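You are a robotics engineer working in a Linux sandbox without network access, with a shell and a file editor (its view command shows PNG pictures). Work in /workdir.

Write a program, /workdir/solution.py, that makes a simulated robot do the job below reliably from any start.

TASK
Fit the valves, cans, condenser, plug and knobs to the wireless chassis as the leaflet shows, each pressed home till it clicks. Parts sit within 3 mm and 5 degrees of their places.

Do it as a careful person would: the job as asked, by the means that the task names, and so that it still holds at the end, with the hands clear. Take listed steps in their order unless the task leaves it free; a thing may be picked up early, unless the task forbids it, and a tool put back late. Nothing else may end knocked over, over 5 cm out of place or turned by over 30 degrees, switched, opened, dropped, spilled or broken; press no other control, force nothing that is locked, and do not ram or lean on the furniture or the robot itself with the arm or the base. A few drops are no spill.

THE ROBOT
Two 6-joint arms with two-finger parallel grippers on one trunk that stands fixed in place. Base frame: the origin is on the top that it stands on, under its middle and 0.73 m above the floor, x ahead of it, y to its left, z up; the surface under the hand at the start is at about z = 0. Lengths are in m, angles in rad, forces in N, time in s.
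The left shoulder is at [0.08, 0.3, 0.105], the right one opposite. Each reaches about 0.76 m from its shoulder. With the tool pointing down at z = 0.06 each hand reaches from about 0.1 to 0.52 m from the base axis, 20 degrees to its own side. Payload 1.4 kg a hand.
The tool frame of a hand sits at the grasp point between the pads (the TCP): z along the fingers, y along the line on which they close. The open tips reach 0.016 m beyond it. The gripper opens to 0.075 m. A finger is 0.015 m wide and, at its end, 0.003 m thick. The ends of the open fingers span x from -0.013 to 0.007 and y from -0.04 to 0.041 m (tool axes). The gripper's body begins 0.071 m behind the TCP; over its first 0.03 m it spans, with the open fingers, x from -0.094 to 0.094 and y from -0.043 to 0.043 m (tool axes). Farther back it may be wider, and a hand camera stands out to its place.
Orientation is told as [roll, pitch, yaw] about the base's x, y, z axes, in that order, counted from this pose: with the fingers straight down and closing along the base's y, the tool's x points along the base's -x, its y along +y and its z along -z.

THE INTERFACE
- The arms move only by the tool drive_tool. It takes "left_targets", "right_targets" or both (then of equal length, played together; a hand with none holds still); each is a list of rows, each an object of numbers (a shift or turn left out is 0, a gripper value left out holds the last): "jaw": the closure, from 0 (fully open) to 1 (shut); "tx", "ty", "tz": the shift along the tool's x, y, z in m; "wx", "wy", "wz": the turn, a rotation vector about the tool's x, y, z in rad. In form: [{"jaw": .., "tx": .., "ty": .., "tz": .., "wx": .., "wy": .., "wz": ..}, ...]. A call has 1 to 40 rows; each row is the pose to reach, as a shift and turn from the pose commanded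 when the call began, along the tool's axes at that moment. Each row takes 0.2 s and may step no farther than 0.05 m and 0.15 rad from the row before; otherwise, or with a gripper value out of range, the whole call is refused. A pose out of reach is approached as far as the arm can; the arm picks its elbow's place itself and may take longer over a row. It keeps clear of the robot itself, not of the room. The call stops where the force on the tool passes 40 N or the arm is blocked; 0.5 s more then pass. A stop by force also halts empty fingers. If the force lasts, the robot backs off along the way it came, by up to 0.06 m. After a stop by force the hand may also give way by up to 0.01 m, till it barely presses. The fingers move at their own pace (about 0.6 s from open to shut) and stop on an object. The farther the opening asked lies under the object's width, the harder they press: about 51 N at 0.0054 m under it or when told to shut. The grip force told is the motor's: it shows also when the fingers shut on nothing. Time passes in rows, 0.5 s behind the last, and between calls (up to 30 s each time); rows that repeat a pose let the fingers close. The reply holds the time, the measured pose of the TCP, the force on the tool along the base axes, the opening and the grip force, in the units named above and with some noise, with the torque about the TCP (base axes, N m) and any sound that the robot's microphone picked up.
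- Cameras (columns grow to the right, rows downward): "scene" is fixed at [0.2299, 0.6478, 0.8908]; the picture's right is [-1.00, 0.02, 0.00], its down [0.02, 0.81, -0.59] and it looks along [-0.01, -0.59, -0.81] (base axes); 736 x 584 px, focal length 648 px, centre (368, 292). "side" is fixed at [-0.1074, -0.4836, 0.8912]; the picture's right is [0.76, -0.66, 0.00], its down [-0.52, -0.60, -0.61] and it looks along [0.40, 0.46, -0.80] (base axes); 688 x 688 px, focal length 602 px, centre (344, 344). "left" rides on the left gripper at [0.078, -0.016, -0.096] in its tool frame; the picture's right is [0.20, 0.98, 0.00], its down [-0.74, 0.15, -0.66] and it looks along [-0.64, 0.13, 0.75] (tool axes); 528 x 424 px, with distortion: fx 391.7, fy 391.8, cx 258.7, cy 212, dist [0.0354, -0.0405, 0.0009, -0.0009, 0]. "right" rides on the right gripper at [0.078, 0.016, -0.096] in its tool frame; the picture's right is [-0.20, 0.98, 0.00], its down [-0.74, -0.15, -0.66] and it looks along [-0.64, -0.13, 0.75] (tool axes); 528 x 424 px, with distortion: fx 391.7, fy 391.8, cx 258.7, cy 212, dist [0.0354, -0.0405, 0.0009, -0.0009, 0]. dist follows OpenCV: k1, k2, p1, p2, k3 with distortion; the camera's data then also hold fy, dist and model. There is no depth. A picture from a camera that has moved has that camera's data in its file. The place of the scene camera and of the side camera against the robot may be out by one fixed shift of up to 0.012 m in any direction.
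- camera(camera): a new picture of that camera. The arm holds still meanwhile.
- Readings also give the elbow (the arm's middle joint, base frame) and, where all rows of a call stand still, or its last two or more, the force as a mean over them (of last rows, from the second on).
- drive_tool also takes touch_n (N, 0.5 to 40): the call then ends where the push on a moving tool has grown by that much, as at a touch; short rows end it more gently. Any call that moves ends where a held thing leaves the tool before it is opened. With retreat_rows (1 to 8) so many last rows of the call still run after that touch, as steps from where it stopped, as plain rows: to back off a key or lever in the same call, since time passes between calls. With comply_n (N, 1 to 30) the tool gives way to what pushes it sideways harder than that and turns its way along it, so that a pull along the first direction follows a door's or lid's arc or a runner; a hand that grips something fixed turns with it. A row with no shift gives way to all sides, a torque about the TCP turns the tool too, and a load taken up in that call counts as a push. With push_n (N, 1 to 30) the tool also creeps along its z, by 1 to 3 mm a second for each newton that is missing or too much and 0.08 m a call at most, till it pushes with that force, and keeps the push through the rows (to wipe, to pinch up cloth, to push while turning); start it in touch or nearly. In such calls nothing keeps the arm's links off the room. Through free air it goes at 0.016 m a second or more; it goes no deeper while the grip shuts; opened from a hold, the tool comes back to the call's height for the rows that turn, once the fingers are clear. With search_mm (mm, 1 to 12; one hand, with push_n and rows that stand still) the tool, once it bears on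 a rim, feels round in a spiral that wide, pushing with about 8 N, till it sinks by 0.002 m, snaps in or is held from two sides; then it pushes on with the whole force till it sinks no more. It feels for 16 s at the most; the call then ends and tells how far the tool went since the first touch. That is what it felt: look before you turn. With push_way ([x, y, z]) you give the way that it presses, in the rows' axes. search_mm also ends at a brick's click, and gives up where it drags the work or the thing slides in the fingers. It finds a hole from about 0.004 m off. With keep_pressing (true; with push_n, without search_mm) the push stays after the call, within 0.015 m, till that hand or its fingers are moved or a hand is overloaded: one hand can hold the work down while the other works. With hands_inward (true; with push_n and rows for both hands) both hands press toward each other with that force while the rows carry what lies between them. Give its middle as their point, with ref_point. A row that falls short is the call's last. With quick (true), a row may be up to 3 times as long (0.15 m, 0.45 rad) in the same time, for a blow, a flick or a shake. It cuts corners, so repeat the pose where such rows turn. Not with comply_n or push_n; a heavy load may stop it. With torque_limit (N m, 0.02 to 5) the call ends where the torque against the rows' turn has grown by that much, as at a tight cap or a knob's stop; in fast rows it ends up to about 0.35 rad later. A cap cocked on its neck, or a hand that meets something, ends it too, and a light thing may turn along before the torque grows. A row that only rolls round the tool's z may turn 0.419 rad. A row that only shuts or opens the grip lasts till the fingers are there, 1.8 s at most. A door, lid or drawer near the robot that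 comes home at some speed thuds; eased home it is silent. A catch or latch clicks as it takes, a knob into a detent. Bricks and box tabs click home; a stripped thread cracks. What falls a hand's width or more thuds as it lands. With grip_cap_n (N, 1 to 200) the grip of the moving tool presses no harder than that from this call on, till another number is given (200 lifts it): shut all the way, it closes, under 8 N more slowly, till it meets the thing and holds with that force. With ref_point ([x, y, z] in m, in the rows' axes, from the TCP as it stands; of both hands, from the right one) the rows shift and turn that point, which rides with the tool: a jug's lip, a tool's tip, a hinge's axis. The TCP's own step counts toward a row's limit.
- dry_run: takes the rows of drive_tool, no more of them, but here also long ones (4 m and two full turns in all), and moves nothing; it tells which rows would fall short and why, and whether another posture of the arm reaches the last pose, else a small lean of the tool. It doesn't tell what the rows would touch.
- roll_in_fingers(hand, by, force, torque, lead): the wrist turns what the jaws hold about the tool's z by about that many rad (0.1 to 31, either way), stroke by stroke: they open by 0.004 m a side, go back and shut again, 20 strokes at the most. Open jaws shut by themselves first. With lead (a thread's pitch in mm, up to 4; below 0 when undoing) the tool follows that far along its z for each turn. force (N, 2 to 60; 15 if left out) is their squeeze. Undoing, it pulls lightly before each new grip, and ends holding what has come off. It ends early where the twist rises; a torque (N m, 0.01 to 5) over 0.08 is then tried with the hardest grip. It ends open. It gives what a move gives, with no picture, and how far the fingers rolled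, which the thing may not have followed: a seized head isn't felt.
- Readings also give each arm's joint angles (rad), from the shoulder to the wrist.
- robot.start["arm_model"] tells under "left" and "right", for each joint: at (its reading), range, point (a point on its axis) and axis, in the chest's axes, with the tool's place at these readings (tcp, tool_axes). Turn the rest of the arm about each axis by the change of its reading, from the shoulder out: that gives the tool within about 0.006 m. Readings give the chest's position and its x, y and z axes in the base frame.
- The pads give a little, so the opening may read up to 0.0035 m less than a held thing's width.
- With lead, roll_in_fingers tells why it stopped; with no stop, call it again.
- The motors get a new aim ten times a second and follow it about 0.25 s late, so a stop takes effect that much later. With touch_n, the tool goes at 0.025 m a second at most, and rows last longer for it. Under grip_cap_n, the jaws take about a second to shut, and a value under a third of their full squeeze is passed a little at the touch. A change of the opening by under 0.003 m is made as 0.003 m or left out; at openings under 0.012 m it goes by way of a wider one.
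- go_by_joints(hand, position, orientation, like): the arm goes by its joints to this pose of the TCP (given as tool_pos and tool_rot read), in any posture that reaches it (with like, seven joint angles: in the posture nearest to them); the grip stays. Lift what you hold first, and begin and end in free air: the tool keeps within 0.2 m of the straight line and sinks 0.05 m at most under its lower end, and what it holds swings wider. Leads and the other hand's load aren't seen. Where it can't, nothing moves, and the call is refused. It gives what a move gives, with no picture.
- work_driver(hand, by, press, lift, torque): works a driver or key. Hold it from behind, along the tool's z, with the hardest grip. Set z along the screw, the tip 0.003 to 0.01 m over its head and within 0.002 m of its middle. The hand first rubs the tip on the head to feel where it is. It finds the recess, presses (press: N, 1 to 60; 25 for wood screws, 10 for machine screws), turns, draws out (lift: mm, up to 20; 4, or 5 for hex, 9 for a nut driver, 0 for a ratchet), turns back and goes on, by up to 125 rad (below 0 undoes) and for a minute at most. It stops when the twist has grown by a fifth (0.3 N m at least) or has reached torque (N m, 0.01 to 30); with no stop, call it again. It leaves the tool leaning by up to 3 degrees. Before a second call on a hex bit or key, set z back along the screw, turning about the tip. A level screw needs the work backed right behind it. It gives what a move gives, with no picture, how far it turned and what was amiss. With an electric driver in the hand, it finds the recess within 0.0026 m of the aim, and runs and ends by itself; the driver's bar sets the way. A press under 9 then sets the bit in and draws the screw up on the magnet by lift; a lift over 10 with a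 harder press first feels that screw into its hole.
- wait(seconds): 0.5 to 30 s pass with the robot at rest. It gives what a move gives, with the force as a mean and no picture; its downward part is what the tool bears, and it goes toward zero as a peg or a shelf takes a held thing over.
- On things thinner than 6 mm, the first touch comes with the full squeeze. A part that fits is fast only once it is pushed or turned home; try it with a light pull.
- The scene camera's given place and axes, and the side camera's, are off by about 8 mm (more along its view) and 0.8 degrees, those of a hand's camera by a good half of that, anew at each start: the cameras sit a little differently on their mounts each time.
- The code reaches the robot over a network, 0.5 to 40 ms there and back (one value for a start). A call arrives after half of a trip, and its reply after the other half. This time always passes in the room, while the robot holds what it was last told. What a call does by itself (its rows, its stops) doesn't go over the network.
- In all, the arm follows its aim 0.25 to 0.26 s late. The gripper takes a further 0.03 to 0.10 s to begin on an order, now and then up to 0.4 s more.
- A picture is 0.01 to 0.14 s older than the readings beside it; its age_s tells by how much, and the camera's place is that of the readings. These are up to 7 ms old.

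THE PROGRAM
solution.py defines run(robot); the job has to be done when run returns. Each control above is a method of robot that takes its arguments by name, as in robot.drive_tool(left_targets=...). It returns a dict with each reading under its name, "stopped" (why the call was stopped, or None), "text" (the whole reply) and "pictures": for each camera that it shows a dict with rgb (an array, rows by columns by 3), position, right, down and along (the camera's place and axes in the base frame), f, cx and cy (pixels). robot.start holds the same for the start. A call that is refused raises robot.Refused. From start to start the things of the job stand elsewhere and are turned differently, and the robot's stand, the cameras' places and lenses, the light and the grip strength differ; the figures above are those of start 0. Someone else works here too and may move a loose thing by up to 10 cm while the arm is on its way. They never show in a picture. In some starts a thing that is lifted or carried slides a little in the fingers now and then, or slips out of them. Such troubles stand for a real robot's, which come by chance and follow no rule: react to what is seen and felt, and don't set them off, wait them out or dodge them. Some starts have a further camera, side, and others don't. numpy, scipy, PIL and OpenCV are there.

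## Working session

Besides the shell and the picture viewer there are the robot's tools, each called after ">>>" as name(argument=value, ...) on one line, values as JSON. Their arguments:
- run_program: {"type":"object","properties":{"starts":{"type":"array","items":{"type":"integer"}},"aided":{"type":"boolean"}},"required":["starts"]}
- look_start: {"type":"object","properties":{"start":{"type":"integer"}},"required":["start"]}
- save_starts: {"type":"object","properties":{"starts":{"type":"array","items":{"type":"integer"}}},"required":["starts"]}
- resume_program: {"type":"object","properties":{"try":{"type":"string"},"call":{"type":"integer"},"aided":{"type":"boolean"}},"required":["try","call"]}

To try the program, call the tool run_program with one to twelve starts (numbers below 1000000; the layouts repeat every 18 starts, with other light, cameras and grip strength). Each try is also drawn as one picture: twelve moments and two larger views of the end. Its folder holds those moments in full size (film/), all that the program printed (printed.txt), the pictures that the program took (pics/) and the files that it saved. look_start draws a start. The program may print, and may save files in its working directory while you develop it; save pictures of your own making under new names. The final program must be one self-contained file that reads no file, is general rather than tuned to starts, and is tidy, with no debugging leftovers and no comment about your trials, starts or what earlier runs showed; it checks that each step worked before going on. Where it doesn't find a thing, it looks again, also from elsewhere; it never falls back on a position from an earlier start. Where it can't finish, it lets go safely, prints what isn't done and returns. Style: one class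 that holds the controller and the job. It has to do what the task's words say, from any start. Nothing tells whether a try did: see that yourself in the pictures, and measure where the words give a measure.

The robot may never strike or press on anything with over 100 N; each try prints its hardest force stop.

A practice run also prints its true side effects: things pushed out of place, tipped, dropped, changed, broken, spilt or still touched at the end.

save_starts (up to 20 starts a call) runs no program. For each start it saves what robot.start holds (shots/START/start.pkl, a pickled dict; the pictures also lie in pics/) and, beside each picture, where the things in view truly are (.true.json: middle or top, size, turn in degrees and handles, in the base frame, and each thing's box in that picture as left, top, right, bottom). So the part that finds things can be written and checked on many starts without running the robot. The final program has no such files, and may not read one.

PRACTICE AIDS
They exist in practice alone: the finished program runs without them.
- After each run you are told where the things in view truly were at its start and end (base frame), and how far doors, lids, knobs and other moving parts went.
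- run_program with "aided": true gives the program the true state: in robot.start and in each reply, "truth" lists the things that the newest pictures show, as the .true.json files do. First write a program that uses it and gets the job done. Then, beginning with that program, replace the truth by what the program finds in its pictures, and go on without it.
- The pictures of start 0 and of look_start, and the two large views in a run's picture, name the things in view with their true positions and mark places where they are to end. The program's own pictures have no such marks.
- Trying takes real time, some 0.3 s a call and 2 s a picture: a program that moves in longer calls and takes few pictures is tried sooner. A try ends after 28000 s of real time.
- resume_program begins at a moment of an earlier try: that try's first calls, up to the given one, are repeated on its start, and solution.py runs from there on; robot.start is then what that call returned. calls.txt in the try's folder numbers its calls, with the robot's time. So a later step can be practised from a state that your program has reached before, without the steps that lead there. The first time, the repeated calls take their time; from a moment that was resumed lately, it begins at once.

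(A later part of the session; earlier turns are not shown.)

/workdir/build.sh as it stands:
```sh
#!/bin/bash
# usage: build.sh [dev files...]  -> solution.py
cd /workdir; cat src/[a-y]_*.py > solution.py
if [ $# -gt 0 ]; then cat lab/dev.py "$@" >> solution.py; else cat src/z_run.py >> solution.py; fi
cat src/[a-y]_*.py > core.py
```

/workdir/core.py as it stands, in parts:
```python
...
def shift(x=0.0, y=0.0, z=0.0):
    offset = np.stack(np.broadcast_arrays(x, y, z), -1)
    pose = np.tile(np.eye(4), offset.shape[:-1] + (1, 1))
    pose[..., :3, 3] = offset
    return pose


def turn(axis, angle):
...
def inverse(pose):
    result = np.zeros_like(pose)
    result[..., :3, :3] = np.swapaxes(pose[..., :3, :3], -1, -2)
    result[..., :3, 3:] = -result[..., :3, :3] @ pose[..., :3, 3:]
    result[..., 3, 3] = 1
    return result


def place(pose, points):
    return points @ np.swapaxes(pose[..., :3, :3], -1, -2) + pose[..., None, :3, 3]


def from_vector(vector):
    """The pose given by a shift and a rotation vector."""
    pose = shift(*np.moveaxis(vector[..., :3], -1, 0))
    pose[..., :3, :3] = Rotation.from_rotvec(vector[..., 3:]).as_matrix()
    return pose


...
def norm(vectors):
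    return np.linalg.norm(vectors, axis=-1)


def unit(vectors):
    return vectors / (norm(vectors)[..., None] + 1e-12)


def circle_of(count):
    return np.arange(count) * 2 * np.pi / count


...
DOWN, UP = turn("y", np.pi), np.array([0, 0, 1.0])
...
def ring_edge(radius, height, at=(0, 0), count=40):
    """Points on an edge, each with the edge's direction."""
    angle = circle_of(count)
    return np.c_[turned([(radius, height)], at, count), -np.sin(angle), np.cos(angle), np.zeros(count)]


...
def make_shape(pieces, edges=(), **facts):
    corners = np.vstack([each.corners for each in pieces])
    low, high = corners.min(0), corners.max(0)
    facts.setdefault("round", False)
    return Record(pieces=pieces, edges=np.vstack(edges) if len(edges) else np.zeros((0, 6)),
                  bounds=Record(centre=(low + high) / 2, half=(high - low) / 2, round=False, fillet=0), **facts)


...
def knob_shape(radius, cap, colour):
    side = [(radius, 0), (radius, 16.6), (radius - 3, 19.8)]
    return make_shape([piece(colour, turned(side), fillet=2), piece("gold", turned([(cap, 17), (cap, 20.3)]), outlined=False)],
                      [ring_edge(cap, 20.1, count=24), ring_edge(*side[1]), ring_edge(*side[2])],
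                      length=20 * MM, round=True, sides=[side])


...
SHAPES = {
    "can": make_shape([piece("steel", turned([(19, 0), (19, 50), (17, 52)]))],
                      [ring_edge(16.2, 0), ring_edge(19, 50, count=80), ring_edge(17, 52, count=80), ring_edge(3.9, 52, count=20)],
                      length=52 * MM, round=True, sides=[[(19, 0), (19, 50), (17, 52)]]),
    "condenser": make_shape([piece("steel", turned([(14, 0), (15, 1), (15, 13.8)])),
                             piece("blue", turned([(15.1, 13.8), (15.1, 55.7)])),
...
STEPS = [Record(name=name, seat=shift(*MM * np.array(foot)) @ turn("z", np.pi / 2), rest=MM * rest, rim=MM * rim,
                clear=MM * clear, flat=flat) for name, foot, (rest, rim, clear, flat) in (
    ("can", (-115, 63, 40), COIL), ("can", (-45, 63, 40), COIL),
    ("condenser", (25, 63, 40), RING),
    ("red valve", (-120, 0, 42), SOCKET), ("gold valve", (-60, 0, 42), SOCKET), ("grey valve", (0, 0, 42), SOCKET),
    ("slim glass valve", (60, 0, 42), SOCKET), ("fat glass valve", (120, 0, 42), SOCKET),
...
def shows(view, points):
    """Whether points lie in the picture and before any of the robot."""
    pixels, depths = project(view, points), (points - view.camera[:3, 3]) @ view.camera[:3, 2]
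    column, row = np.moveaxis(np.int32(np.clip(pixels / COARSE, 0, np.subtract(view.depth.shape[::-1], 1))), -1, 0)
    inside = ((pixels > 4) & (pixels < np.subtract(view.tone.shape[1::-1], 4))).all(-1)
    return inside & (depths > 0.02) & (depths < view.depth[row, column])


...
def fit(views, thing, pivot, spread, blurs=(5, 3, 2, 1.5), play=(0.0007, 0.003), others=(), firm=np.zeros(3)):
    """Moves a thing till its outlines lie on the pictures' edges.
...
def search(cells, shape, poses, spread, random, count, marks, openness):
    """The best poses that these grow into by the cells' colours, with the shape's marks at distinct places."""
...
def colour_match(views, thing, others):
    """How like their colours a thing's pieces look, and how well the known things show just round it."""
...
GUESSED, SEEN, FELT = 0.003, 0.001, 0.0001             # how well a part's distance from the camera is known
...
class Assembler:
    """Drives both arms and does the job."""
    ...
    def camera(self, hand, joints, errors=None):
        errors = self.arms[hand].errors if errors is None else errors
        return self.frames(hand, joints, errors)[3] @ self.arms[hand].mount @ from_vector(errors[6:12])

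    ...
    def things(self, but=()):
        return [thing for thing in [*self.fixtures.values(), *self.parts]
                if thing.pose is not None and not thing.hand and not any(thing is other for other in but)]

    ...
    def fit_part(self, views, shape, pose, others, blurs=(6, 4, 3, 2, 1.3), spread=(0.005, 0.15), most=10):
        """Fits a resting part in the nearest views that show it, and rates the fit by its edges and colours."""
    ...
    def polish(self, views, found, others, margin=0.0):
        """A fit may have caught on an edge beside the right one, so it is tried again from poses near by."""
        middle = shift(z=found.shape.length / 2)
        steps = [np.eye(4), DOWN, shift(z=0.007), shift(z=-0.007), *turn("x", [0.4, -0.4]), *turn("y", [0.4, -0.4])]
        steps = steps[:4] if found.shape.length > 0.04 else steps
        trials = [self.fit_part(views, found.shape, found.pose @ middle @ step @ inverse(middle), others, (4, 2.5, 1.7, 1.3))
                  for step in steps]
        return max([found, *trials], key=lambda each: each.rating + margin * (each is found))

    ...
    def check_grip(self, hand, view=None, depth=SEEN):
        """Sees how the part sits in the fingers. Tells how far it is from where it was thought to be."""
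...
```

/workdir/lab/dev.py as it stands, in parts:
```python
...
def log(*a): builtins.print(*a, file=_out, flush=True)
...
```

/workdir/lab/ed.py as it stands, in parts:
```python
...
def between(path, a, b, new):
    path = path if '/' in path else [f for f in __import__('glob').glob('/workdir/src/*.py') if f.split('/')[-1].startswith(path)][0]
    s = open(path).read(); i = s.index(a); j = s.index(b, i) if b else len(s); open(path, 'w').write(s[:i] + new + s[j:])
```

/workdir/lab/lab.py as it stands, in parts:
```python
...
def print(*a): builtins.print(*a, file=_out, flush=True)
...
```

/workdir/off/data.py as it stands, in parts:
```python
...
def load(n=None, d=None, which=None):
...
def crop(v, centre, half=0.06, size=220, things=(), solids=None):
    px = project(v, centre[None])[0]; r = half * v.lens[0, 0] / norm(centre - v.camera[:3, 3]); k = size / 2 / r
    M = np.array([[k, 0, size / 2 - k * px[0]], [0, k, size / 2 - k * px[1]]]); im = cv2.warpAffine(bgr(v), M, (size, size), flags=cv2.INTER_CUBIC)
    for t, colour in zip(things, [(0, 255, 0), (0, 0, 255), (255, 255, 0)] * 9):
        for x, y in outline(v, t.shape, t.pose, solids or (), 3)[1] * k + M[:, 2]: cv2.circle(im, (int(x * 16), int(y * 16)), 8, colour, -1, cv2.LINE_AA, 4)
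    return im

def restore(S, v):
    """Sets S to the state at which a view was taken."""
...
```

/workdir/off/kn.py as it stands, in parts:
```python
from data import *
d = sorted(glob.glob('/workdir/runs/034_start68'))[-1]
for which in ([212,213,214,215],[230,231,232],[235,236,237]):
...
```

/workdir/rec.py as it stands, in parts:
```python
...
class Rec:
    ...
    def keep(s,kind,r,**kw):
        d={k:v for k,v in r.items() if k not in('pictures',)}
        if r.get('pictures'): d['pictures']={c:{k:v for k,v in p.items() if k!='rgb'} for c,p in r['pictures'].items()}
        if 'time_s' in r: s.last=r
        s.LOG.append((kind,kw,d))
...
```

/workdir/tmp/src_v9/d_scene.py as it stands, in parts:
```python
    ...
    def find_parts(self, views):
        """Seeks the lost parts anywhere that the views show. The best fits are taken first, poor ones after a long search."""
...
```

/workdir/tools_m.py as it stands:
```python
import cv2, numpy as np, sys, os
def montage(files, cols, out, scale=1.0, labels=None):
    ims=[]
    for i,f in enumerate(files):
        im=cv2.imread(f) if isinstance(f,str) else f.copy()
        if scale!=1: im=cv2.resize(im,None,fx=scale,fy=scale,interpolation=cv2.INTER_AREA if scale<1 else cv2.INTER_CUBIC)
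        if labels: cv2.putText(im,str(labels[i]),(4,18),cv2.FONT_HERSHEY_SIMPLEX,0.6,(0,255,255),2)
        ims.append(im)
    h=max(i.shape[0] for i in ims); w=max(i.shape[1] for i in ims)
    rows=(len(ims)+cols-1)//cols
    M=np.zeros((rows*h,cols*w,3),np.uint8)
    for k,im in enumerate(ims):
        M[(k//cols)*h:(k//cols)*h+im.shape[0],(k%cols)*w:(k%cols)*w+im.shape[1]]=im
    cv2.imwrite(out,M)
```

View /workdir/tmp/m.png

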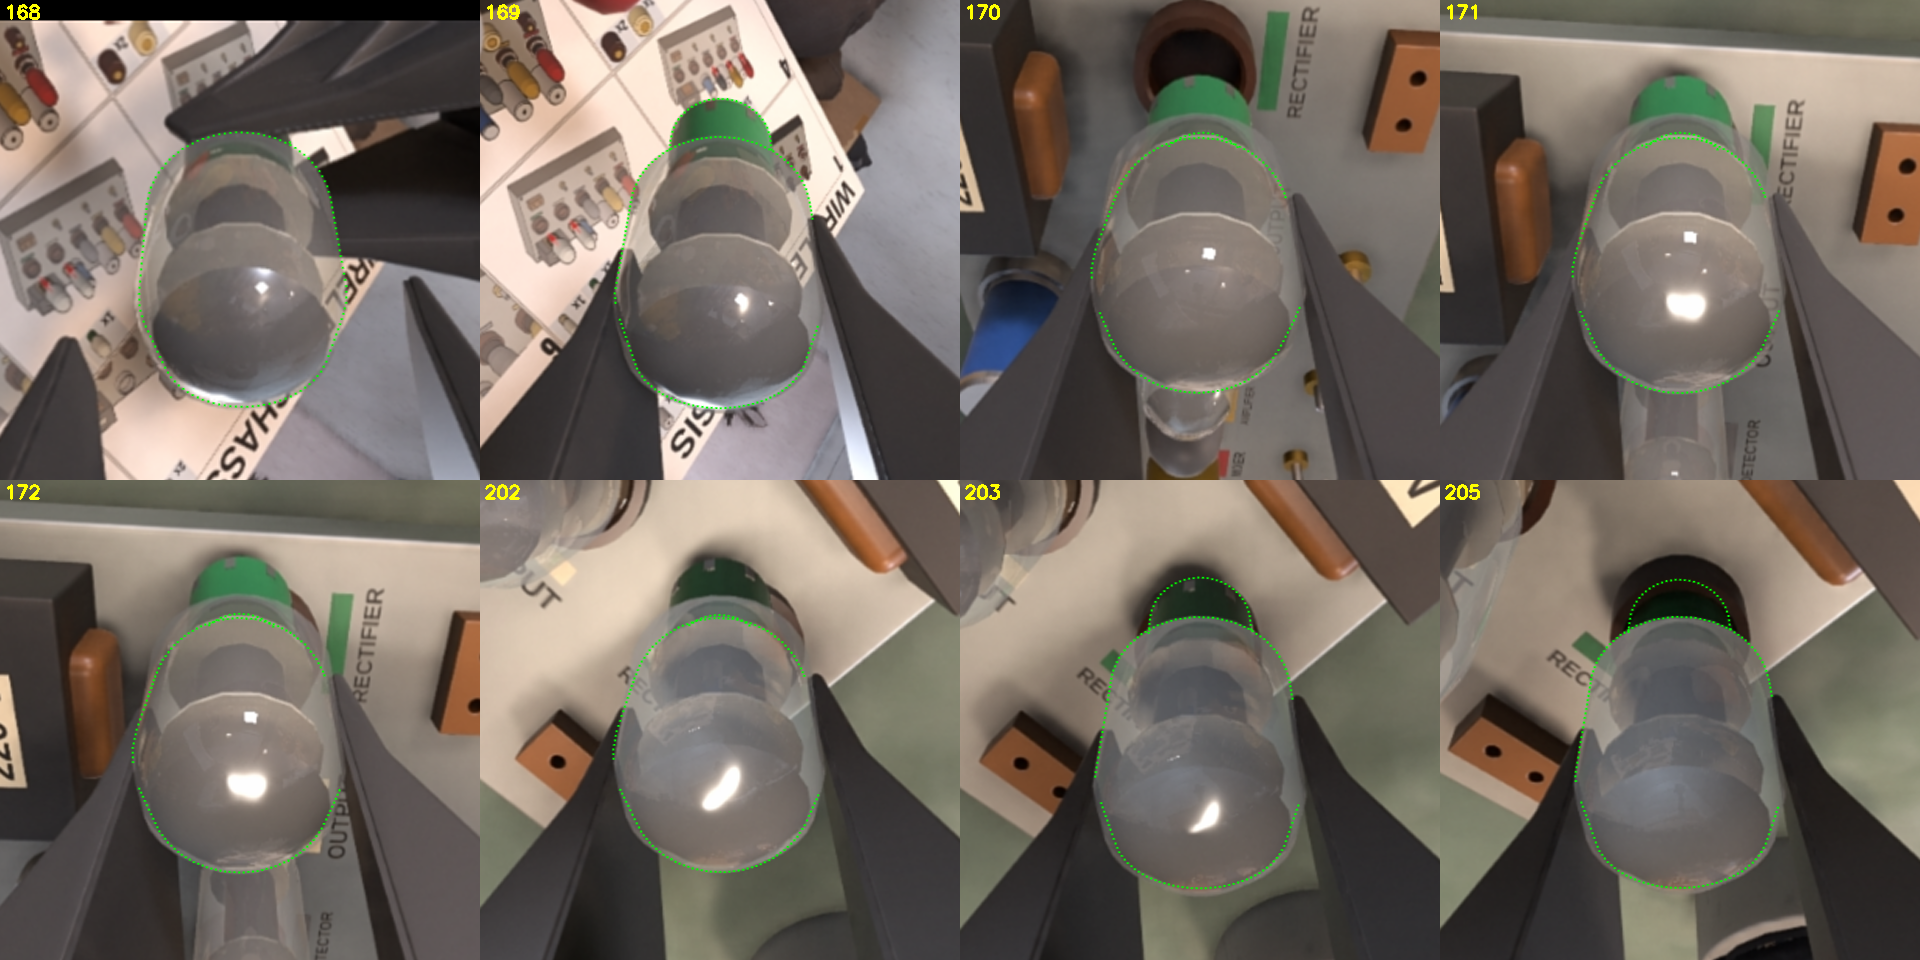

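```bash
cd /workdir && cat > off/sp.py <<'E'
from data import *
import core
d = sorted(glob.glob('/workdir/runs/' + sys.argv[1]))[-1]
S, V = load(d=d, which=[int(x) for x in sys.argv[2].split(',')])
old = core.fit
for v in V:
    restore(S, v); name, g, seen = v.rec['seen'][0]; part = [p for p in S.parts if p.hand][0]; part.pose = g; hand = part.hand
    tool = S.tool(hand); S.arms[hand].grip = inverse(g) @ tool
    def spy(*a, **k):
        f = old(*a, **k); c = colour_match([v], f, S.things(but=[part]))
        print('  match %.3f n %d colour %.2f around %.2f rating %.3f tilt %.1f' % (f.match, f.count, *c, 0.7 * f.match + 0.3 * c[0], np.degrees(np.arccos(f.pose[2, 2])))); return f
    core.fit = spy; print(v.index); S.check_grip(hand, v); core.fit = old
E
cd off && OMP_NUM_THREADS=1 python3 sp.py 034_start61 170,171,172
```

```text
170
  match 0.895 n 178 colour 0.98 around 0.76 rating 0.920 tilt 0.1
  match 0.901 n 177 colour 0.98 around 0.76 rating 0.923 tilt 0.1
  match 0.897 n 178 colour 0.98 around 0.76 rating 0.921 tilt 0.1
  match 0.897 n 177 colour 0.98 around 0.76 rating 0.921 tilt 0.1
  match 0.897 n 178 colour 0.98 around 0.76 rating 0.921 tilt 0.1
  match 0.931 n 149 colour 0.87 around 0.61 rating 0.914 tilt 10.9
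  match 0.898 n 178 colour 0.98 around 0.76 rating 0.922 tilt 0.1
  match 0.945 n 144 colour 0.93 around 0.70 rating 0.942 tilt 16.0
171
  match 0.951 n 143 colour 0.90 around 0.61 rating 0.937 tilt 0.7
172
  match 0.949 n 144 colour 0.91 around 0.58 rating 0.938 tilt 0.4
```

```bash
cd /workdir && cat > off/endtilt.py <<'E'
import sys,glob,pickle,numpy as np
sys.path.insert(0,'/workdir')
from core import *
for d in sorted(glob.glob('/workdir/runs/'+sys.argv[1]+'*')):
    try: L=pickle.load(open(d+'/log.pkl','rb'))
    except Exception as e: continue
    ch=[t for t in L['truth'] or [] if 'chassis' in t['name']]; hist={}
    for i,v in enumerate(L['views']):
        ch=[t for t in v['truth'] or [] if 'chassis' in t['name']] or ch
        if not ch: continue
        C=shift(*ch[0]['centre'][:2])@turn('z',np.radians(ch[0]['yaw']))
        for k in v.get('done',[]):
            st=STEPS[k]; mid=st.seat[:3,3]+(0,0,SHAPES[st.name].length/2)
            for t in v['truth'] or []:
                at=place(inverse(C),np.array([t['centre']]))[0]
                if 'board' not in t['name'] and 'chassis' not in t['name'] and norm(at-mid)<0.015: hist.setdefault(k,[]).append((i,t.get('tilt'),round(1000*norm(at-mid),1)))
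    out=[]
    for k,h in hist.items():
        tl=[x[1] for x in h]
        if max(tl)>2 or max(tl)-min(tl)>1: out.append((STEPS[k].name,[(x[0],x[1]) for n,x in enumerate(h) if n==0 or x[1]!=h[n-1][1]]))
    print(d[-11:],len(hist),out)
E
python3 off/endtilt.py 03 | cut -c1-300
```

```text
031_start10 0 []
031_start18 0 []
031_start19 4 []
031_start21 3 []
031_start28 0 []
032_start36 11 []
032_start37 11 []
032_start39 11 []
032_start42 11 []
032_start45 11 []
032_start46 11 []
032_start48 11 []
032_start52 11 []
033_start56 11 [('slim glass valve', [(142, 3), (153, 2)])]
033_start58 0 []
033_start59 11 []
033_start61 1 []
033_start62 11 []
033_start64 11 []
033_start65 11 []
033_start66 11 []
033_start67 11 []
033_start68 0 []
033_start69 0 []
033_start71 11 []
034_start58 11 []
034_start61 11 []
034_start68 11 [('slim glass valve', [(142, 1), (250, 0), (255, 2), (256, 5), (264, 6), (276, 5)])]
034_start69 11 []
034_start72 11 []
034_start73 11 []
034_start74 11 []
034_start75 11 []
034_start78 11 []
034_start81 11 []
034_start82 11 []
034_start88 11 []
```

```bash
cd /workdir && cat > off/un.py <<'E'
from data import *
ims=[];names=[]
for d in sorted(glob.glob('/workdir/runs/03[234]_*')):
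    if 'start68' in d: continue
    try: L=pickle.load(open(d+'/log.pkl','rb'))
    except Exception: continue
    pick=[]
    for i,v in enumerate(L['views']):
        for name,g,s in v.get('seen',[])[:1]:
            if 'knob' in name and unit(np.array(v['picture']['position'])-s[:3,3])@s[:3,2]<-0.45: pick.append(i)
    if pick and len(ims)<12:
        S,V=load(d=d,which=pick[:1])
        for w in V:
            restore(S,w); name,g,seen=w.rec['seen'][0]; r=13.5 if 'brown' in name else 19
            sh=make_shape(SHAPES[name].pieces,[SHAPES[name].edges,ring_edge(4.1,0,count=20),ring_edge(r,0)],length=0.02,round=True)
            ims.append(crop(w,(seen@shift(z=0.01))[:3,3],0.026,400,[Record(shape=sh,pose=seen)])); names.append(d[-2:]+'_%d'%w.index)
montage(ims,4,'/workdir/tmp/m.png',1,names)
E
cd off && OMP_NUM_THREADS=1 python3 un.py
```

```text
Traceback (most recent call last):
  File "/workdir/off/un.py", line 17, in <module>
    montage(ims,4,'/workdir/tmp/m.png',1,names)
    ~~~~~~~^^^^^^^^^^^^^^^^^^^^^^^^^^^^^^^^^^^^
  File "/workdir/tools_m.py", line 9, in montage
    h=max(i.shape[0] for i in ims); w=max(i.shape[1] for i in ims)
ValueError: max() iterable argument is empty
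```

View /workdir/tmp/m.png

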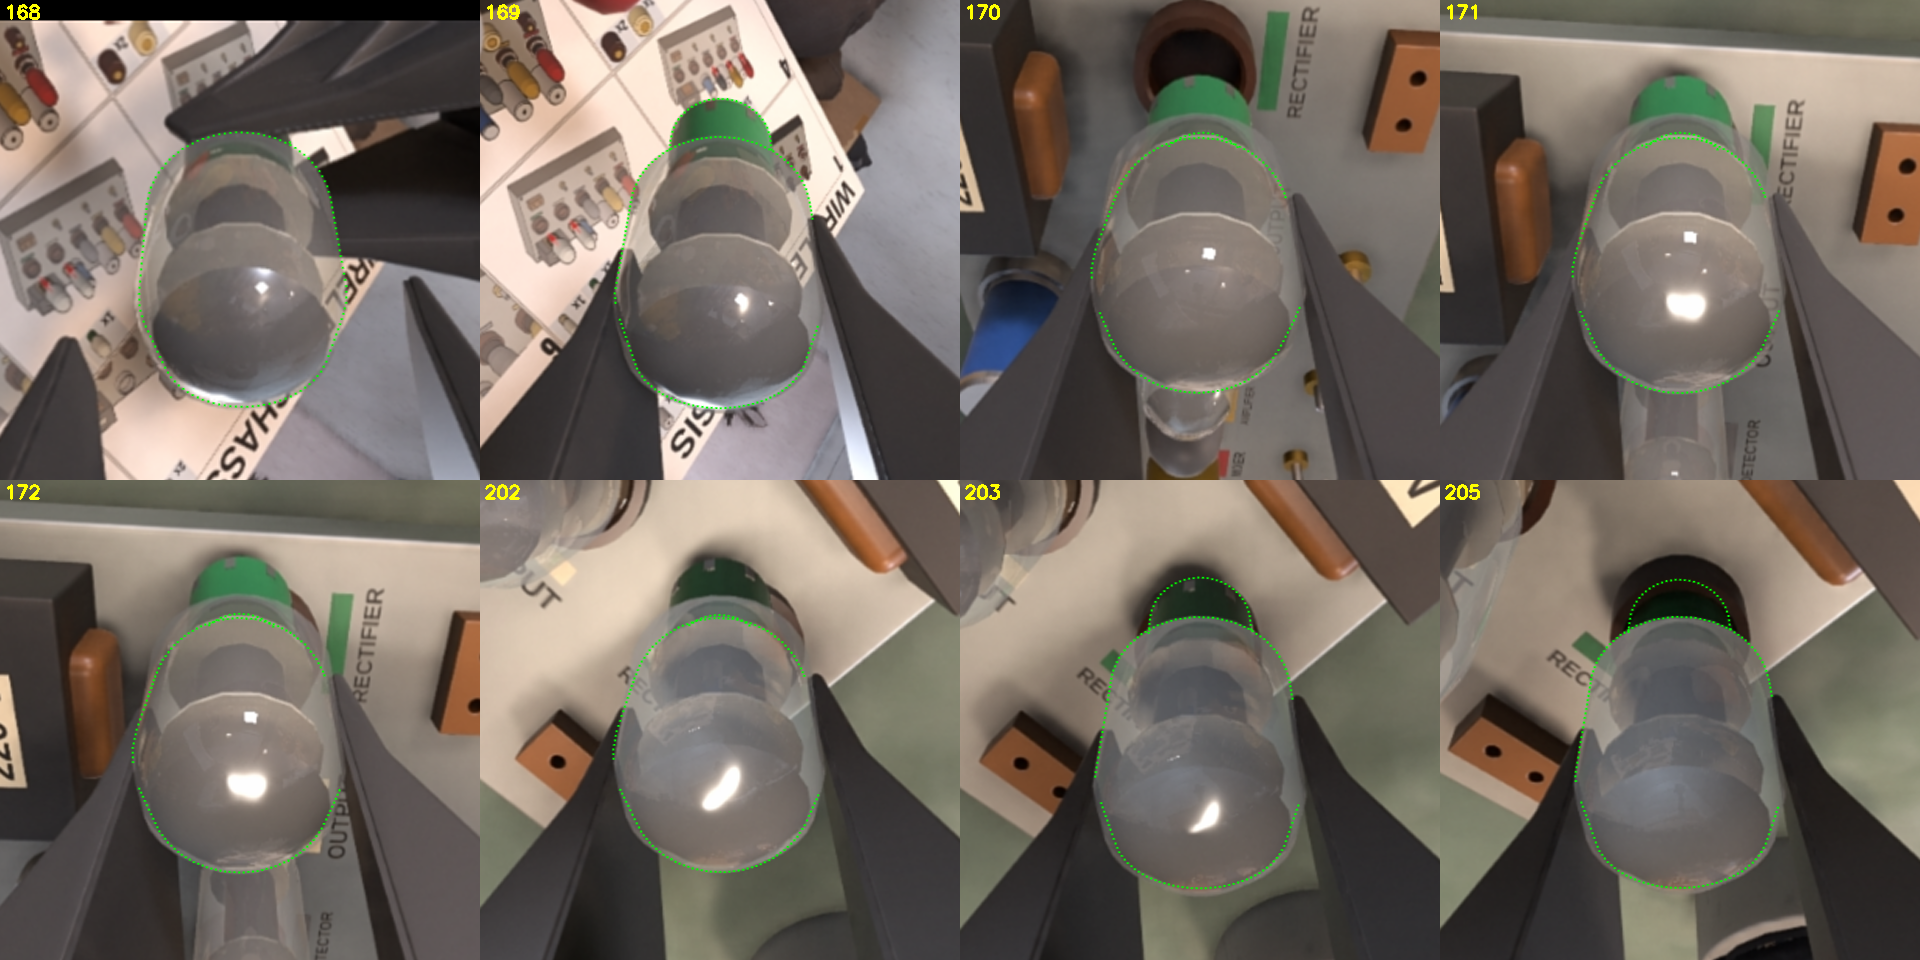

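```bash
cd /workdir && cat > off/un.py <<'E'
from data import *
ims=[];names=[]
for d in sorted(glob.glob('/workdir/runs/03[0234]_*')):
    if 'start68' in d: continue
    try: L=pickle.load(open(d+'/log.pkl','rb'))
    except Exception: continue
    pick=[]
    for i,v in enumerate(L['views']):
        for name,s,h in v['parts']:
            if 'knob' in name and s is not None:
                e=np.array(v['picture']['position'])-s[:3,3]
                if unit(e)@s[:3,2]<-0.45 and norm(e)<0.25 and -unit(e)@v['picture']['along']>0.93: pick.append((i,name,s))
    if pick and len(ims)<12:
        S,V=load(d=d,which=[pick[-1][0]]); _,name,seen=pick[-1]
        for w in V:
            restore(S,w); r=13.5 if 'brown' in name else 19
            seen=fit([w],Record(shape=SHAPES[name],pose=seen),seen@shift(z=0.01),np.repeat((0.003,0.05),3)).pose
            sh=make_shape(SHAPES[name].pieces,[SHAPES[name].edges,ring_edge(4.1,0,count=20),ring_edge(r,0)],length=0.02,round=True)
            ims.append(crop(w,(seen@shift(z=0.01))[:3,3],0.026,400,[Record(shape=sh,pose=seen)])); names.append(d[-2:]+'_%d'%w.index)
print(names)
S,V=load(d='/workdir/runs/034_start68',which=[220,221])
for w in V:
    restore(S,w); name,g,seen=w.rec['seen'][0]; m=shift(z=0.01)
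    sh=make_shape(SHAPES[name].pieces,[SHAPES[name].edges,ring_edge(4.1,0,count=20),ring_edge(13.5,0)],length=0.02,round=True)
    F=[fit([w],Record(shape=sh,pose=seen@m@turn('z',a)@turn('y',b)@inverse(m)),seen@m,np.repeat((0.003,0.2),3),(6,4,3,2,1.3)) for a in circle_of(12) for b in (1.2,1.6,2)]
    f=max(F,key=lambda f:f.match); print(f.match)
    ims.append(crop(w,(seen@m)[:3,3],0.026,400,[f])); names.append('68_%d'%w.index)
montage(ims,4,'/workdir/tmp/m.png',1,names)
E
cd off && OMP_NUM_THREADS=1 python3 un.py
```

```text
['42_185', '74_206', '78_214']
0.9681245703642701
0.9688307844905726
```

View /workdir/tmp/m.png

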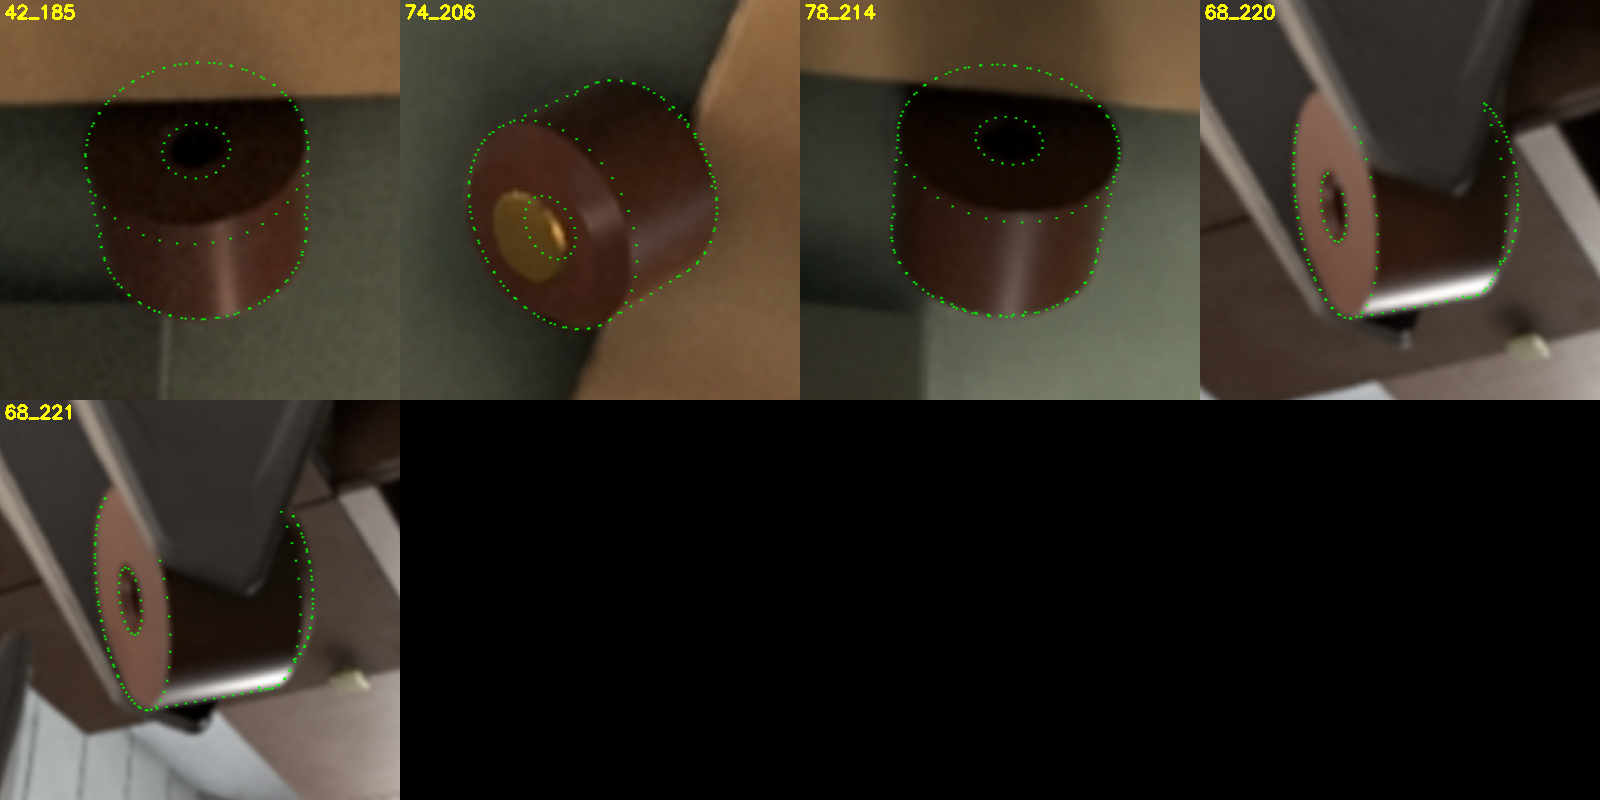

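```bash
cd /workdir && cp core.py tmp/core_old.py && python3 - <<'E'
import sys; sys.path.insert(0,'/workdir/lab'); from ed import *
sub('a_', """                      [ring_edge(cap, 20.1, count=24), ring_edge(*side[1]), ring_edge(*side[2])],
""", """                      [ring_edge(cap, 20.1, count=24), ring_edge(3.9, 0, count=20), *(ring_edge(*each) for each in side)],
""")
sub('d_', '''        """A fit may have caught on an edge beside the right one, so it is tried again from poses near by."""
        middle = shift(z=found.shape.length / 2)
        steps = [np.eye(4), DOWN, shift(z=0.007), shift(z=-0.007), *turn("x", [0.4, -0.4]), *turn("y", [0.4, -0.4])]
        steps = steps[:4] if found.shape.length > 0.04 else steps
''', '''        """A fit may have caught on the wrong edges, so it is tried again shifted, turned over and, if short, tilted every way."""
        middle, steps = shift(z=found.shape.length / 2), [np.eye(4), DOWN, shift(z=0.007), shift(z=-0.007)]
        for tilt, count in ((0.4, 4), (0.95, 7), (1.57, 8), (2.2, 7), (2.75, 4)) if found.shape.length < 0.04 else ():
            steps += list(turn("z", circle_of(count)) @ turn("y", tilt) @ turn("z", -circle_of(count)))
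''')
E
./build.sh lab/j1.py
cat > off/kt.py <<'E'
from data import *
import re, time, importlib.util
spec = importlib.util.spec_from_file_location('old', '/workdir/tmp/core_old.py'); old = importlib.util.module_from_spec(spec); spec.loader.exec_module(old)
rnd = np.random.default_rng(1); res = []
for d in sorted(glob.glob('/workdir/runs/03[24]_*'))[int(sys.argv[1])::2]:
    L = pickle.load(open(d + '/log.pkl', 'rb')); T = np.array([v['time'] for v in L['views']]); lines = open(d + '/out.txt').read().split('\n')
    for i, l in enumerate(lines):
        m = re.search(r'INSPECT (brown knob|plug)', l)
        if not m: continue
        t0 = float(l.split()[0]); which = [k for k in np.flatnonzero(T > t0)[:3]]
        S, V = load(d=d, which=which)
        for v in V: restore(S, v)
        mid = shift(z=SHAPES[m[1]].length / 2)
        cands = [p for p in S.parts if p.name == m[1] and p.pose is not None]
        part = max(cands, key=lambda p: sum(shows(v, (p.pose @ mid)[:3, 3]) for v in V)); others = S.things(but=[part])
        tr = [t for v in V for t in v.rec['truth'] if m[1] in t['name'] and norm(t['centre'] - (part.pose @ mid)[:3, 3]) < 0.015]
        if not tr: continue
        out = []
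        for k in range(2):
            R = np.eye(4); R[:3, :3] = Rotation.from_quat(rnd.normal(size=4)).as_matrix() if k else np.eye(3)
            for mod in (old, core):
                t = time.time(); f = mod.Assembler.fit_part(S, V, mod.SHAPES[m[1]], part.pose @ mid @ R @ inverse(mid), others)
                f = mod.Assembler.polish(S, V, f, others, 0.025)
                out.append('%.2f/%3.0f%s' % (f.rating, np.degrees(np.arccos(f.pose[2, 2])), '!' if abs(np.degrees(np.arccos(f.pose[2, 2])) - tr[0]['tilt']) > 10 else ' '))
        print(d[-11:], m[1][:5], 'true %3d' % tr[0]['tilt'], *out, '%.1fs' % (time.time() - t), flush=True)
E
cd off; (OMP_NUM_THREADS=1 timeout 560 python3 kt.py 0 > ../tmp/k0.txt &) ; OMP_NUM_THREADS=1 timeout 560 python3 kt.py 1 > ../tmp/k1.txt; sleep 5; cat ../tmp/k0.txt ../tmp/k1.txt | sort -k2,2 -s
```

```text
032_start36 brown true   0 0.92/  1  0.92/  1  0.72/ 86! 0.88/  5  0.7s
032_start36 brown true   0 0.91/  1  0.91/  1  0.75/ 96! 0.91/  1  0.8s
032_start39 brown true   0 0.89/  0  0.89/  0  0.89/  0  0.89/  0  0.9s
032_start39 brown true   0 0.87/  0  0.87/  0  0.87/  0  0.87/  0  0.8s
032_start45 brown true   0 0.88/  0  0.89/  0  0.88/  0  0.89/  0  0.9s
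032_start45 brown true   0 0.89/  0  0.89/  0  0.84/178! 0.89/  0  0.8s
034_start58 brown true   0 0.89/  1  0.90/  1  0.72/113! 0.84/  4  0.9s
034_start58 brown true   0 0.89/  0  0.89/  0  0.89/  0  0.90/  0  0.9s
034_start68 brown true   0 0.89/  1  0.89/  1  0.72/115! 0.89/  1  0.8s
034_start68 brown true  36 0.78/142! 0.88/ 36  0.76/126! 0.88/ 36  0.8s
034_start68 brown true  90 0.78/174! 0.92/ 90  0.83/101! 0.91/ 90  0.8s
034_start68 brown true  88 0.81/175! 0.91/ 87  0.91/ 89  0.91/ 87  0.9s
034_start68 brown true  90 0.70/153! 0.88/ 89  0.73/100  0.88/ 92  0.9s
034_start68 brown true  90 0.89/ 91  0.89/ 90  0.85/ 88  0.90/ 90  0.8s
034_start72 brown true   0 0.91/  0  0.91/  0  0.73/117! 0.91/  0  1.0s
034_start72 brown true   0 0.91/  0  0.91/  0  0.75/ 90! 0.91/  0  0.9s
034_start74 brown true   0 0.91/  0  0.91/  0  0.91/  1  0.91/  1  0.8s
034_start74 brown true  34 0.91/ 34  0.91/ 34  0.76/ 66! 0.91/ 33  1.0s
034_start82 brown true   0 0.90/  1  0.90/  1  0.75/123! 0.90/  1  0.9s
034_start82 brown true   0 0.90/  0  0.90/  0  0.90/  0  0.90/  0  0.8s
032_start37 brown true   0 0.89/  0  0.89/  0  0.74/101! 0.81/ 13! 0.8s
032_start37 brown true   0 0.89/  0  0.89/  0  0.71/ 99! 0.89/  0  0.8s
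032_start46 brown true   0 0.90/  1  0.90/  1  0.90/  1  0.90/  1  0.9s
032_start46 brown true   0 0.90/  1  0.90/  1  0.90/  1  0.90/  1  0.8s
032_start52 brown true   0 0.92/  1  0.93/  1  0.76/107! 0.93/  1  0.8s
032_start52 brown true   0 0.91/  1  0.91/  1  0.91/  1  0.92/  1  0.8s
034_start61 brown true   0 0.90/  1  0.90/  1  0.66/ 85! 0.90/  1  0.9s
034_start61 brown true  29 0.91/ 28  0.91/ 28  0.79/123! 0.91/ 28  0.9s
034_start69 brown true   0 0.89/  1  0.89/  1  0.71/ 71! 0.84/  2  0.9s
034_start69 brown true   0 0.87/  0  0.87/  0  0.72/103! 0.87/  1  1.0s
034_start73 brown true   0 0.91/  0  0.91/  0  0.91/  0  0.77/ 15! 0.8s
034_start73 brown true   0 0.90/  1  0.91/  0  0.90/  1  0.91/  0  0.8s
034_start75 brown true   0 0.89/  1  0.90/  0  0.75/105! 0.90/  1  0.8s
034_start75 brown true   0 0.89/  0  0.90/  0  0.90/  0  0.90/  0  0.9s
034_start81 brown true   0 0.89/  1  0.89/  1  0.66/100! 0.82/179! 0.9s
034_start81 brown true   0 0.89/  0  0.89/  0  0.71/103! 0.89/  0  0.9s
034_start88 brown true   0 0.92/  0  0.92/  0  0.72/ 86! 0.92/  0  0.9s
034_start88 brown true   0 0.92/  0  0.93/  0  0.74/ 94! 0.93/  0  1.0s
032_start36 plug true  90 0.92/ 90  0.92/ 90  0.80/ 38! 0.92/ 90  0.7s
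032_start39 plug true 104 0.89/105  0.89/105  0.69/ 54! 0.72/ 32! 0.8s
032_start45 plug true 104 0.93/103  0.93/103  0.84/ 98  0.84/ 93! 0.6s
034_start58 plug true  90 0.92/ 87  0.92/ 87  0.68/ 76! 0.84/ 77! 0.7s
034_start68 plug true  90 0.93/ 86  0.93/ 86  0.77/ 60! 0.86/ 13! 0.7s
034_start68 plug true  90 0.91/ 93  0.91/ 93  0.69/143! 0.75/ 57! 0.8s
034_start72 plug true  90 0.93/ 92  0.93/ 92  0.79/ 61! 0.79/ 61! 0.8s
034_start74 plug true  90 0.94/ 91  0.94/ 91  0.84/ 93  0.84/ 93  0.8s
034_start82 plug true  90 0.88/ 90  0.88/ 90  0.71/ 42! 0.83/ 93  0.7s
032_start37 plug true 104 0.92/103  0.92/103  0.82/ 41! 0.89/104  0.6s
032_start46 plug true  90 0.93/ 90  0.93/ 90  0.65/112! 0.80/ 30! 0.7s
032_start46 plug true  90 0.89/ 92  0.89/ 92  0.78/ 91  0.78/ 91  0.9s
032_start46 plug true  90 0.94/ 91  0.94/ 91  0.63/ 88  0.65/ 34! 0.8s
032_start52 plug true  90 0.94/ 91  0.94/ 91  0.67/ 60! 0.78/ 72! 0.7s
032_start52 plug true   0 0.89/  1  0.89/  1  0.61/164! 0.89/  1  0.8s
034_start61 plug true  90 0.91/ 88  0.91/ 88  0.71/ 22! 0.91/ 87  0.7s
034_start69 plug true  90 0.89/ 87  0.89/ 87  0.78/ 80  0.78/ 80  0.8s
034_start73 plug true 104 0.92/105  0.92/105  0.53/ 90! 0.80/111  0.8s
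034_start75 plug true 104 0.88/104  0.88/104  0.63/ 40! 0.87/103  0.8s
034_start81 plug true 104 0.89/104  0.89/104  0.89/104  0.89/104  0.8s
034_start88 plug true  90 0.93/ 90  0.93/ 90  0.80/  5! 0.80/  5! 0.7s
034_start88 plug true  90 0.87/ 90  0.87/ 90  0.85/ 88  0.87/ 90  0.7s
```

```bash
cd /workdir && python3 - <<'E'
import sys; sys.path.insert(0,'/workdir/lab'); from ed import *
between('d_', "    def polish(", "    def find_parts(", '''    def polish(self, views, found, others, margin=0.0):
        """A fit may have caught on the wrong edges, so it is tried again from other poses, as long as that helps."""
        middle, steps = shift(z=found.shape.length / 2), [np.eye(4), DOWN, shift(z=0.007), shift(z=-0.007)]
        for tilt, count in ((0.4, 4), (0.95, 7), (1.57, 8), (2.2, 7), (2.75, 4)) if found.shape.length < 0.04 else ():
            steps += list(turn("z", circle_of(count)) @ turn("y", tilt) @ turn("z", -circle_of(count)))
        steps += [] if found.shape.round else list(turn("z", circle_of(5)[1:] / 2))
        trials = [self.fit_part(views, found.shape, found.pose @ middle @ step @ inverse(middle), others, (4, 2.5, 1.7, 1.3))
                  for step in steps]
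        best = max([found, *trials], key=lambda each: each.rating + margin * (each is found))
        return self.polish(views, best, others) if best.rating > found.rating + 0.025 else best

''')
E
sed -n '/def polish/,/def find_parts/p' src/d_scene.py | tail -4; ./build.sh lab/j1.py
cd off; (OMP_NUM_THREADS=1 timeout 560 python3 kt.py 0 > ../tmp/k0.txt &) ; OMP_NUM_THREADS=1 timeout 560 python3 kt.py 1 > ../tmp/k1.txt; sleep 15; cat ../tmp/k0.txt ../tmp/k1.txt | sort -k2,2 -s | awk '/plug/ || /! [0-9.]+s$/'
```

```text
        best = max([found, *trials], key=lambda each: each.rating + margin * (each is found))
        return self.polish(views, best, others) if best.rating > found.rating + 0.025 else best

    def find_parts(self, views):
032_start36 plug true  90 0.92/ 90  0.92/ 90  0.80/ 38! 0.92/ 91  1.6s
032_start39 plug true 104 0.89/105  0.89/105  0.69/ 54! 0.86/ 93! 2.3s
032_start45 plug true 104 0.93/103  0.93/103  0.84/ 98  0.93/102  2.1s
034_start58 plug true  90 0.92/ 87  0.92/ 87  0.68/ 76! 0.93/ 91  2.3s
034_start68 plug true  90 0.93/ 86  0.93/ 86  0.77/ 60! 0.93/ 85  2.3s
034_start68 plug true  90 0.91/ 93  0.91/ 93  0.69/143! 0.92/ 93  3.2s
034_start72 plug true  90 0.93/ 92  0.93/ 92  0.79/ 61! 0.79/ 61! 0.8s
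034_start74 plug true  90 0.94/ 91  0.94/ 91  0.84/ 93  0.94/ 91  1.5s
034_start82 plug true  90 0.88/ 90  0.88/ 90  0.71/ 42! 0.88/ 91  2.1s
032_start37 plug true 104 0.92/103  0.92/103  0.82/ 41! 0.92/104  2.2s
032_start46 plug true  90 0.93/ 90  0.93/ 90  0.65/112! 0.93/ 90  2.2s
032_start46 plug true  90 0.89/ 92  0.89/ 92  0.78/ 91  0.90/ 90  2.7s
032_start46 plug true  90 0.94/ 91  0.94/ 91  0.63/ 88  0.94/ 91  2.8s
032_start52 plug true  90 0.94/ 91  0.94/ 91  0.67/ 60! 0.94/ 90  2.2s
032_start52 plug true   0 0.89/  1  0.89/  1  0.61/164! 0.89/  0  1.7s
034_start61 plug true  90 0.91/ 88  0.91/ 88  0.71/ 22! 0.91/ 88  1.5s
034_start69 plug true  90 0.89/ 87  0.89/ 87  0.78/ 80  0.90/ 88  1.6s
034_start73 plug true 104 0.92/105  0.92/105  0.53/ 90! 0.92/105  2.2s
034_start75 plug true 104 0.88/104  0.88/104  0.63/ 40! 0.88/104  1.7s
034_start81 plug true 104 0.89/104  0.89/104  0.89/104  0.89/104  0.8s
034_start88 plug true  90 0.93/ 90  0.93/ 90  0.80/  5! 0.93/ 90  2.8s
034_start88 plug true  90 0.87/ 90  0.87/ 90  0.85/ 88  0.87/ 90  1.4s
```

```bash
cd /workdir && cat > off/tv.py <<'E'
from data import *
import core
out = []
for d in sorted(glob.glob('/workdir/runs/03[24]_*'))[int(sys.argv[1])::2]:
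    L = pickle.load(open(d + '/log.pkl', 'rb'))
    which = [i for i, v in enumerate(L['views']) if v.get('seen') and v['grips'] and v['hand'] in v['grips'] and 'knob' not in v['seen'][0][0]]
    last = None; keep = []
    for i in which:
        v = L['views'][i]
        if i % 2 == 0 or i - 1 not in which: keep.append(i)
    for c in range(0, len(keep), 20):
      S, V = load(d=d, which=keep[c:c + 20])
      for v in V:
        restore(S, v); name, g, seen = v.rec['seen'][0]; part = [p for p in S.parts if p.hand][0]; part.pose = g; hand = part.hand
        tool = S.tool(hand); mid = shift(z=part.shape.length / 2)
        tr = [t for t in v.rec['truth'] if name.split()[0] in t['name'] and 'board' not in t['name'] and norm(t['centre'] - (g @ mid)[:3, 3]) < 0.02]
        if not tr: continue
        others, ray = S.things(but=[part]), unit(tool[:3, 3] - v.camera[:3, 3]); spread = (0.003, 0.001, 0.003, 0.02, 0.1, 0.02)
        jumps = [np.r_[far * unit(-tool[2, :3] * (1, 0, 1)), 0, swing, 0] for far in (0.006, 0.012) for swing in (0, -0.3, 0.3)]
        steps = np.vstack([np.zeros(6), 2 * np.diag(spread), -2 * np.diag(spread)])
        steps[:, :3] -= np.outer(steps[:, :3] @ (ray @ tool[:3, :3]), ray @ tool[:3, :3])
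        steps = steps[np.r_[True, np.tile(np.array(spread) > np.repeat((0.0015, 0.04), 3), 2)]]
        narrow, wide = (2.5, 2, 1.7, 1.3), (7, 5, 3.5, 2.5, 1.7, 1.3); T = []
        for step, blurs, margin in [(np.zeros(6), narrow, 0)] + [(s, wide, 0.02) for s in steps] + [(j, wide, 0.06) for j in jumps]:
            f = fit([v], Record(shape=part.shape, pose=tool @ from_vector(step) @ inverse(tool) @ g), tool, spread, blurs, (0.0002, 0.001), others, ray / SEEN)
            T.append((margin, f.match, f.count, *colour_match([v], f, others), np.degrees(np.arccos(np.clip(f.pose[2, 2], -1, 1))), 1000 * norm((f.pose @ mid - g @ mid)[:3, 3])))
        out.append((d[-11:], v.index, name, tr[0]['tilt'], np.array(T)))
    pickle.dump(out, open('/workdir/tmp/tv%s.pkl' % sys.argv[1], 'wb'))
E
cd off; (OMP_NUM_THREADS=1 python3 tv.py 0 > ../tmp/k0.txt 2>&1 &) ; time OMP_NUM_THREADS=1 timeout 570 python3 tv.py 1; cat ../tmp/k0.txt
```

```text
real	2m59.581s
user	2m56.567s
sys	0m1.535s
```

```bash
cd /workdir && sleep 20; cat > off/tv2.py <<'E'
import pickle, numpy as np
D = pickle.load(open('/workdir/tmp/tv0.pkl','rb')) + pickle.load(open('/workdir/tmp/tv1.pkl','rb'))
def choose(T, kc, ka, stop, m1):
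    best = None
    for margin, match, n, col, around, tilt, mv in T:
        margin = m1 if margin == 0.02 else margin
        r = 0.7 * match + 0.3 * col; w = r + kc * np.log(n) + ka * around
        if best is None: best = (r, w, tilt); continue
        if best[0] + margin < stop and w > best[1] + margin: best = (r, w, tilt)
    return best[2]
print(len(D))
for kc, ka, stop, m1 in [(0,0,.95,.02),(0.1,0,.95,.02),(0.2,0,.95,.02),(0.3,0,.95,.02),(0.2,0,.97,.02),(0.2,0,2,.02),(0.1,0.1,.97,.02),(0.1,0.2,2,.02),(0.2,0.1,2,.02),(0.3,0,2,.02),(0.2,0,2,.03)]:
    e = np.array([abs(choose(x[4], kc, ka, stop, m1) - x[3]) for x in D]); s61 = np.array(['start61' in x[0] and 'fat' in x[2] for x in D])
    print(kc, ka, stop, m1, 'other >3: %d >5: %d >8: %d mean %.3f' % ((e[~s61] > 3).sum(), (e[~s61] > 5).sum(), (e[~s61] > 8).sum(), e[~s61].mean()), '| 61 >8:', (e[s61] > 8).sum(), [(D[i][0], D[i][1], D[i][2][:4], round(e[i])) for i in np.flatnonzero((e > 6) & ~s61)][:5])
E
python3 off/tv2.py
```

```text
971
0 0 0.95 0.02 other >3: 36 >5: 26 >8: 24 mean 0.807 | 61 >8: 17 [('032_start39', 75, 'cond', 13), ('032_start39', 76, 'cond', 12), ('032_start46', 192, 'plug', 9), ('032_start46', 194, 'plug', 8), ('032_start46', 196, 'plug', 9)]
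0.1 0 0.95 0.02 other >3: 35 >5: 26 >8: 24 mean 0.808 | 61 >8: 16 [('032_start39', 75, 'cond', 13), ('032_start39', 76, 'cond', 17), ('032_start46', 192, 'plug', 9), ('032_start46', 194, 'plug', 8), ('032_start46', 196, 'plug', 9)]
0.2 0 0.95 0.02 other >3: 35 >5: 26 >8: 24 mean 0.807 | 61 >8: 16 [('032_start39', 75, 'cond', 13), ('032_start39', 76, 'cond', 17), ('032_start46', 192, 'plug', 9), ('032_start46', 194, 'plug', 8), ('032_start46', 196, 'plug', 9)]
0.3 0 0.95 0.02 other >3: 39 >5: 30 >8: 26 mean 0.847 | 61 >8: 16 [('032_start39', 75, 'cond', 14), ('032_start39', 76, 'cond', 17), ('032_start39', 126, 'grey', 20), ('032_start46', 192, 'plug', 9), ('032_start46', 194, 'plug', 8)]
0.2 0 0.97 0.02 other >3: 34 >5: 26 >8: 24 mean 0.806 | 61 >8: 16 [('032_start39', 75, 'cond', 13), ('032_start39', 76, 'cond', 17), ('032_start46', 192, 'plug', 9), ('032_start46', 194, 'plug', 8), ('032_start46', 196, 'plug', 9)]
0.2 0 2 0.02 other >3: 34 >5: 26 >8: 24 mean 0.807 | 61 >8: 16 [('032_start39', 75, 'cond', 13), ('032_start39', 76, 'cond', 17), ('032_start46', 192, 'plug', 9), ('032_start46', 194, 'plug', 8), ('032_start46', 196, 'plug', 9)]
0.1 0.1 0.97 0.02 other >3: 35 >5: 26 >8: 24 mean 0.808 | 61 >8: 16 [('032_start39', 75, 'cond', 13), ('032_start39', 76, 'cond', 17), ('032_start46', 192, 'plug', 9), ('032_start46', 194, 'plug', 8), ('032_start46', 196, 'plug', 9)]
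0.1 0.2 2 0.02 other >3: 35 >5: 26 >8: 24 mean 0.809 | 61 >8: 12 [('032_start39', 75, 'cond', 13), ('032_start39', 76, 'cond', 17), ('032_start46', 192, 'plug', 9), ('032_start46', 194, 'plug', 8), ('032_start46', 196, 'plug', 9)]
0.2 0.1 2 0.02 other >3: 33 >5: 25 >8: 23 mean 0.801 | 61 >8: 12 [('032_start39', 75, 'cond', 13), ('032_start39', 76, 'cond', 17), ('032_start46', 192, 'plug', 9), ('032_start46', 194, 'plug', 8), ('032_start46', 196, 'plug', 9)]
0.3 0 2 0.02 other >3: 36 >5: 27 >8: 23 mean 0.825 | 61 >8: 8 [('032_start39', 75, 'cond', 14), ('032_start39', 76, 'cond', 17), ('032_start39', 126, 'grey', 20), ('032_start46', 192, 'plug', 9), ('032_start46', 194, 'plug', 8)]
0.2 0 2 0.03 other >3: 35 >5: 26 >8: 24 mean 0.811 | 61 >8: 16 [('032_start39', 75, 'cond', 14), ('032_start39', 76, 'cond', 17), ('032_start46', 192, 'plug', 9), ('032_start46', 194, 'plug', 8), ('032_start46', 196, 'plug', 9)]
```

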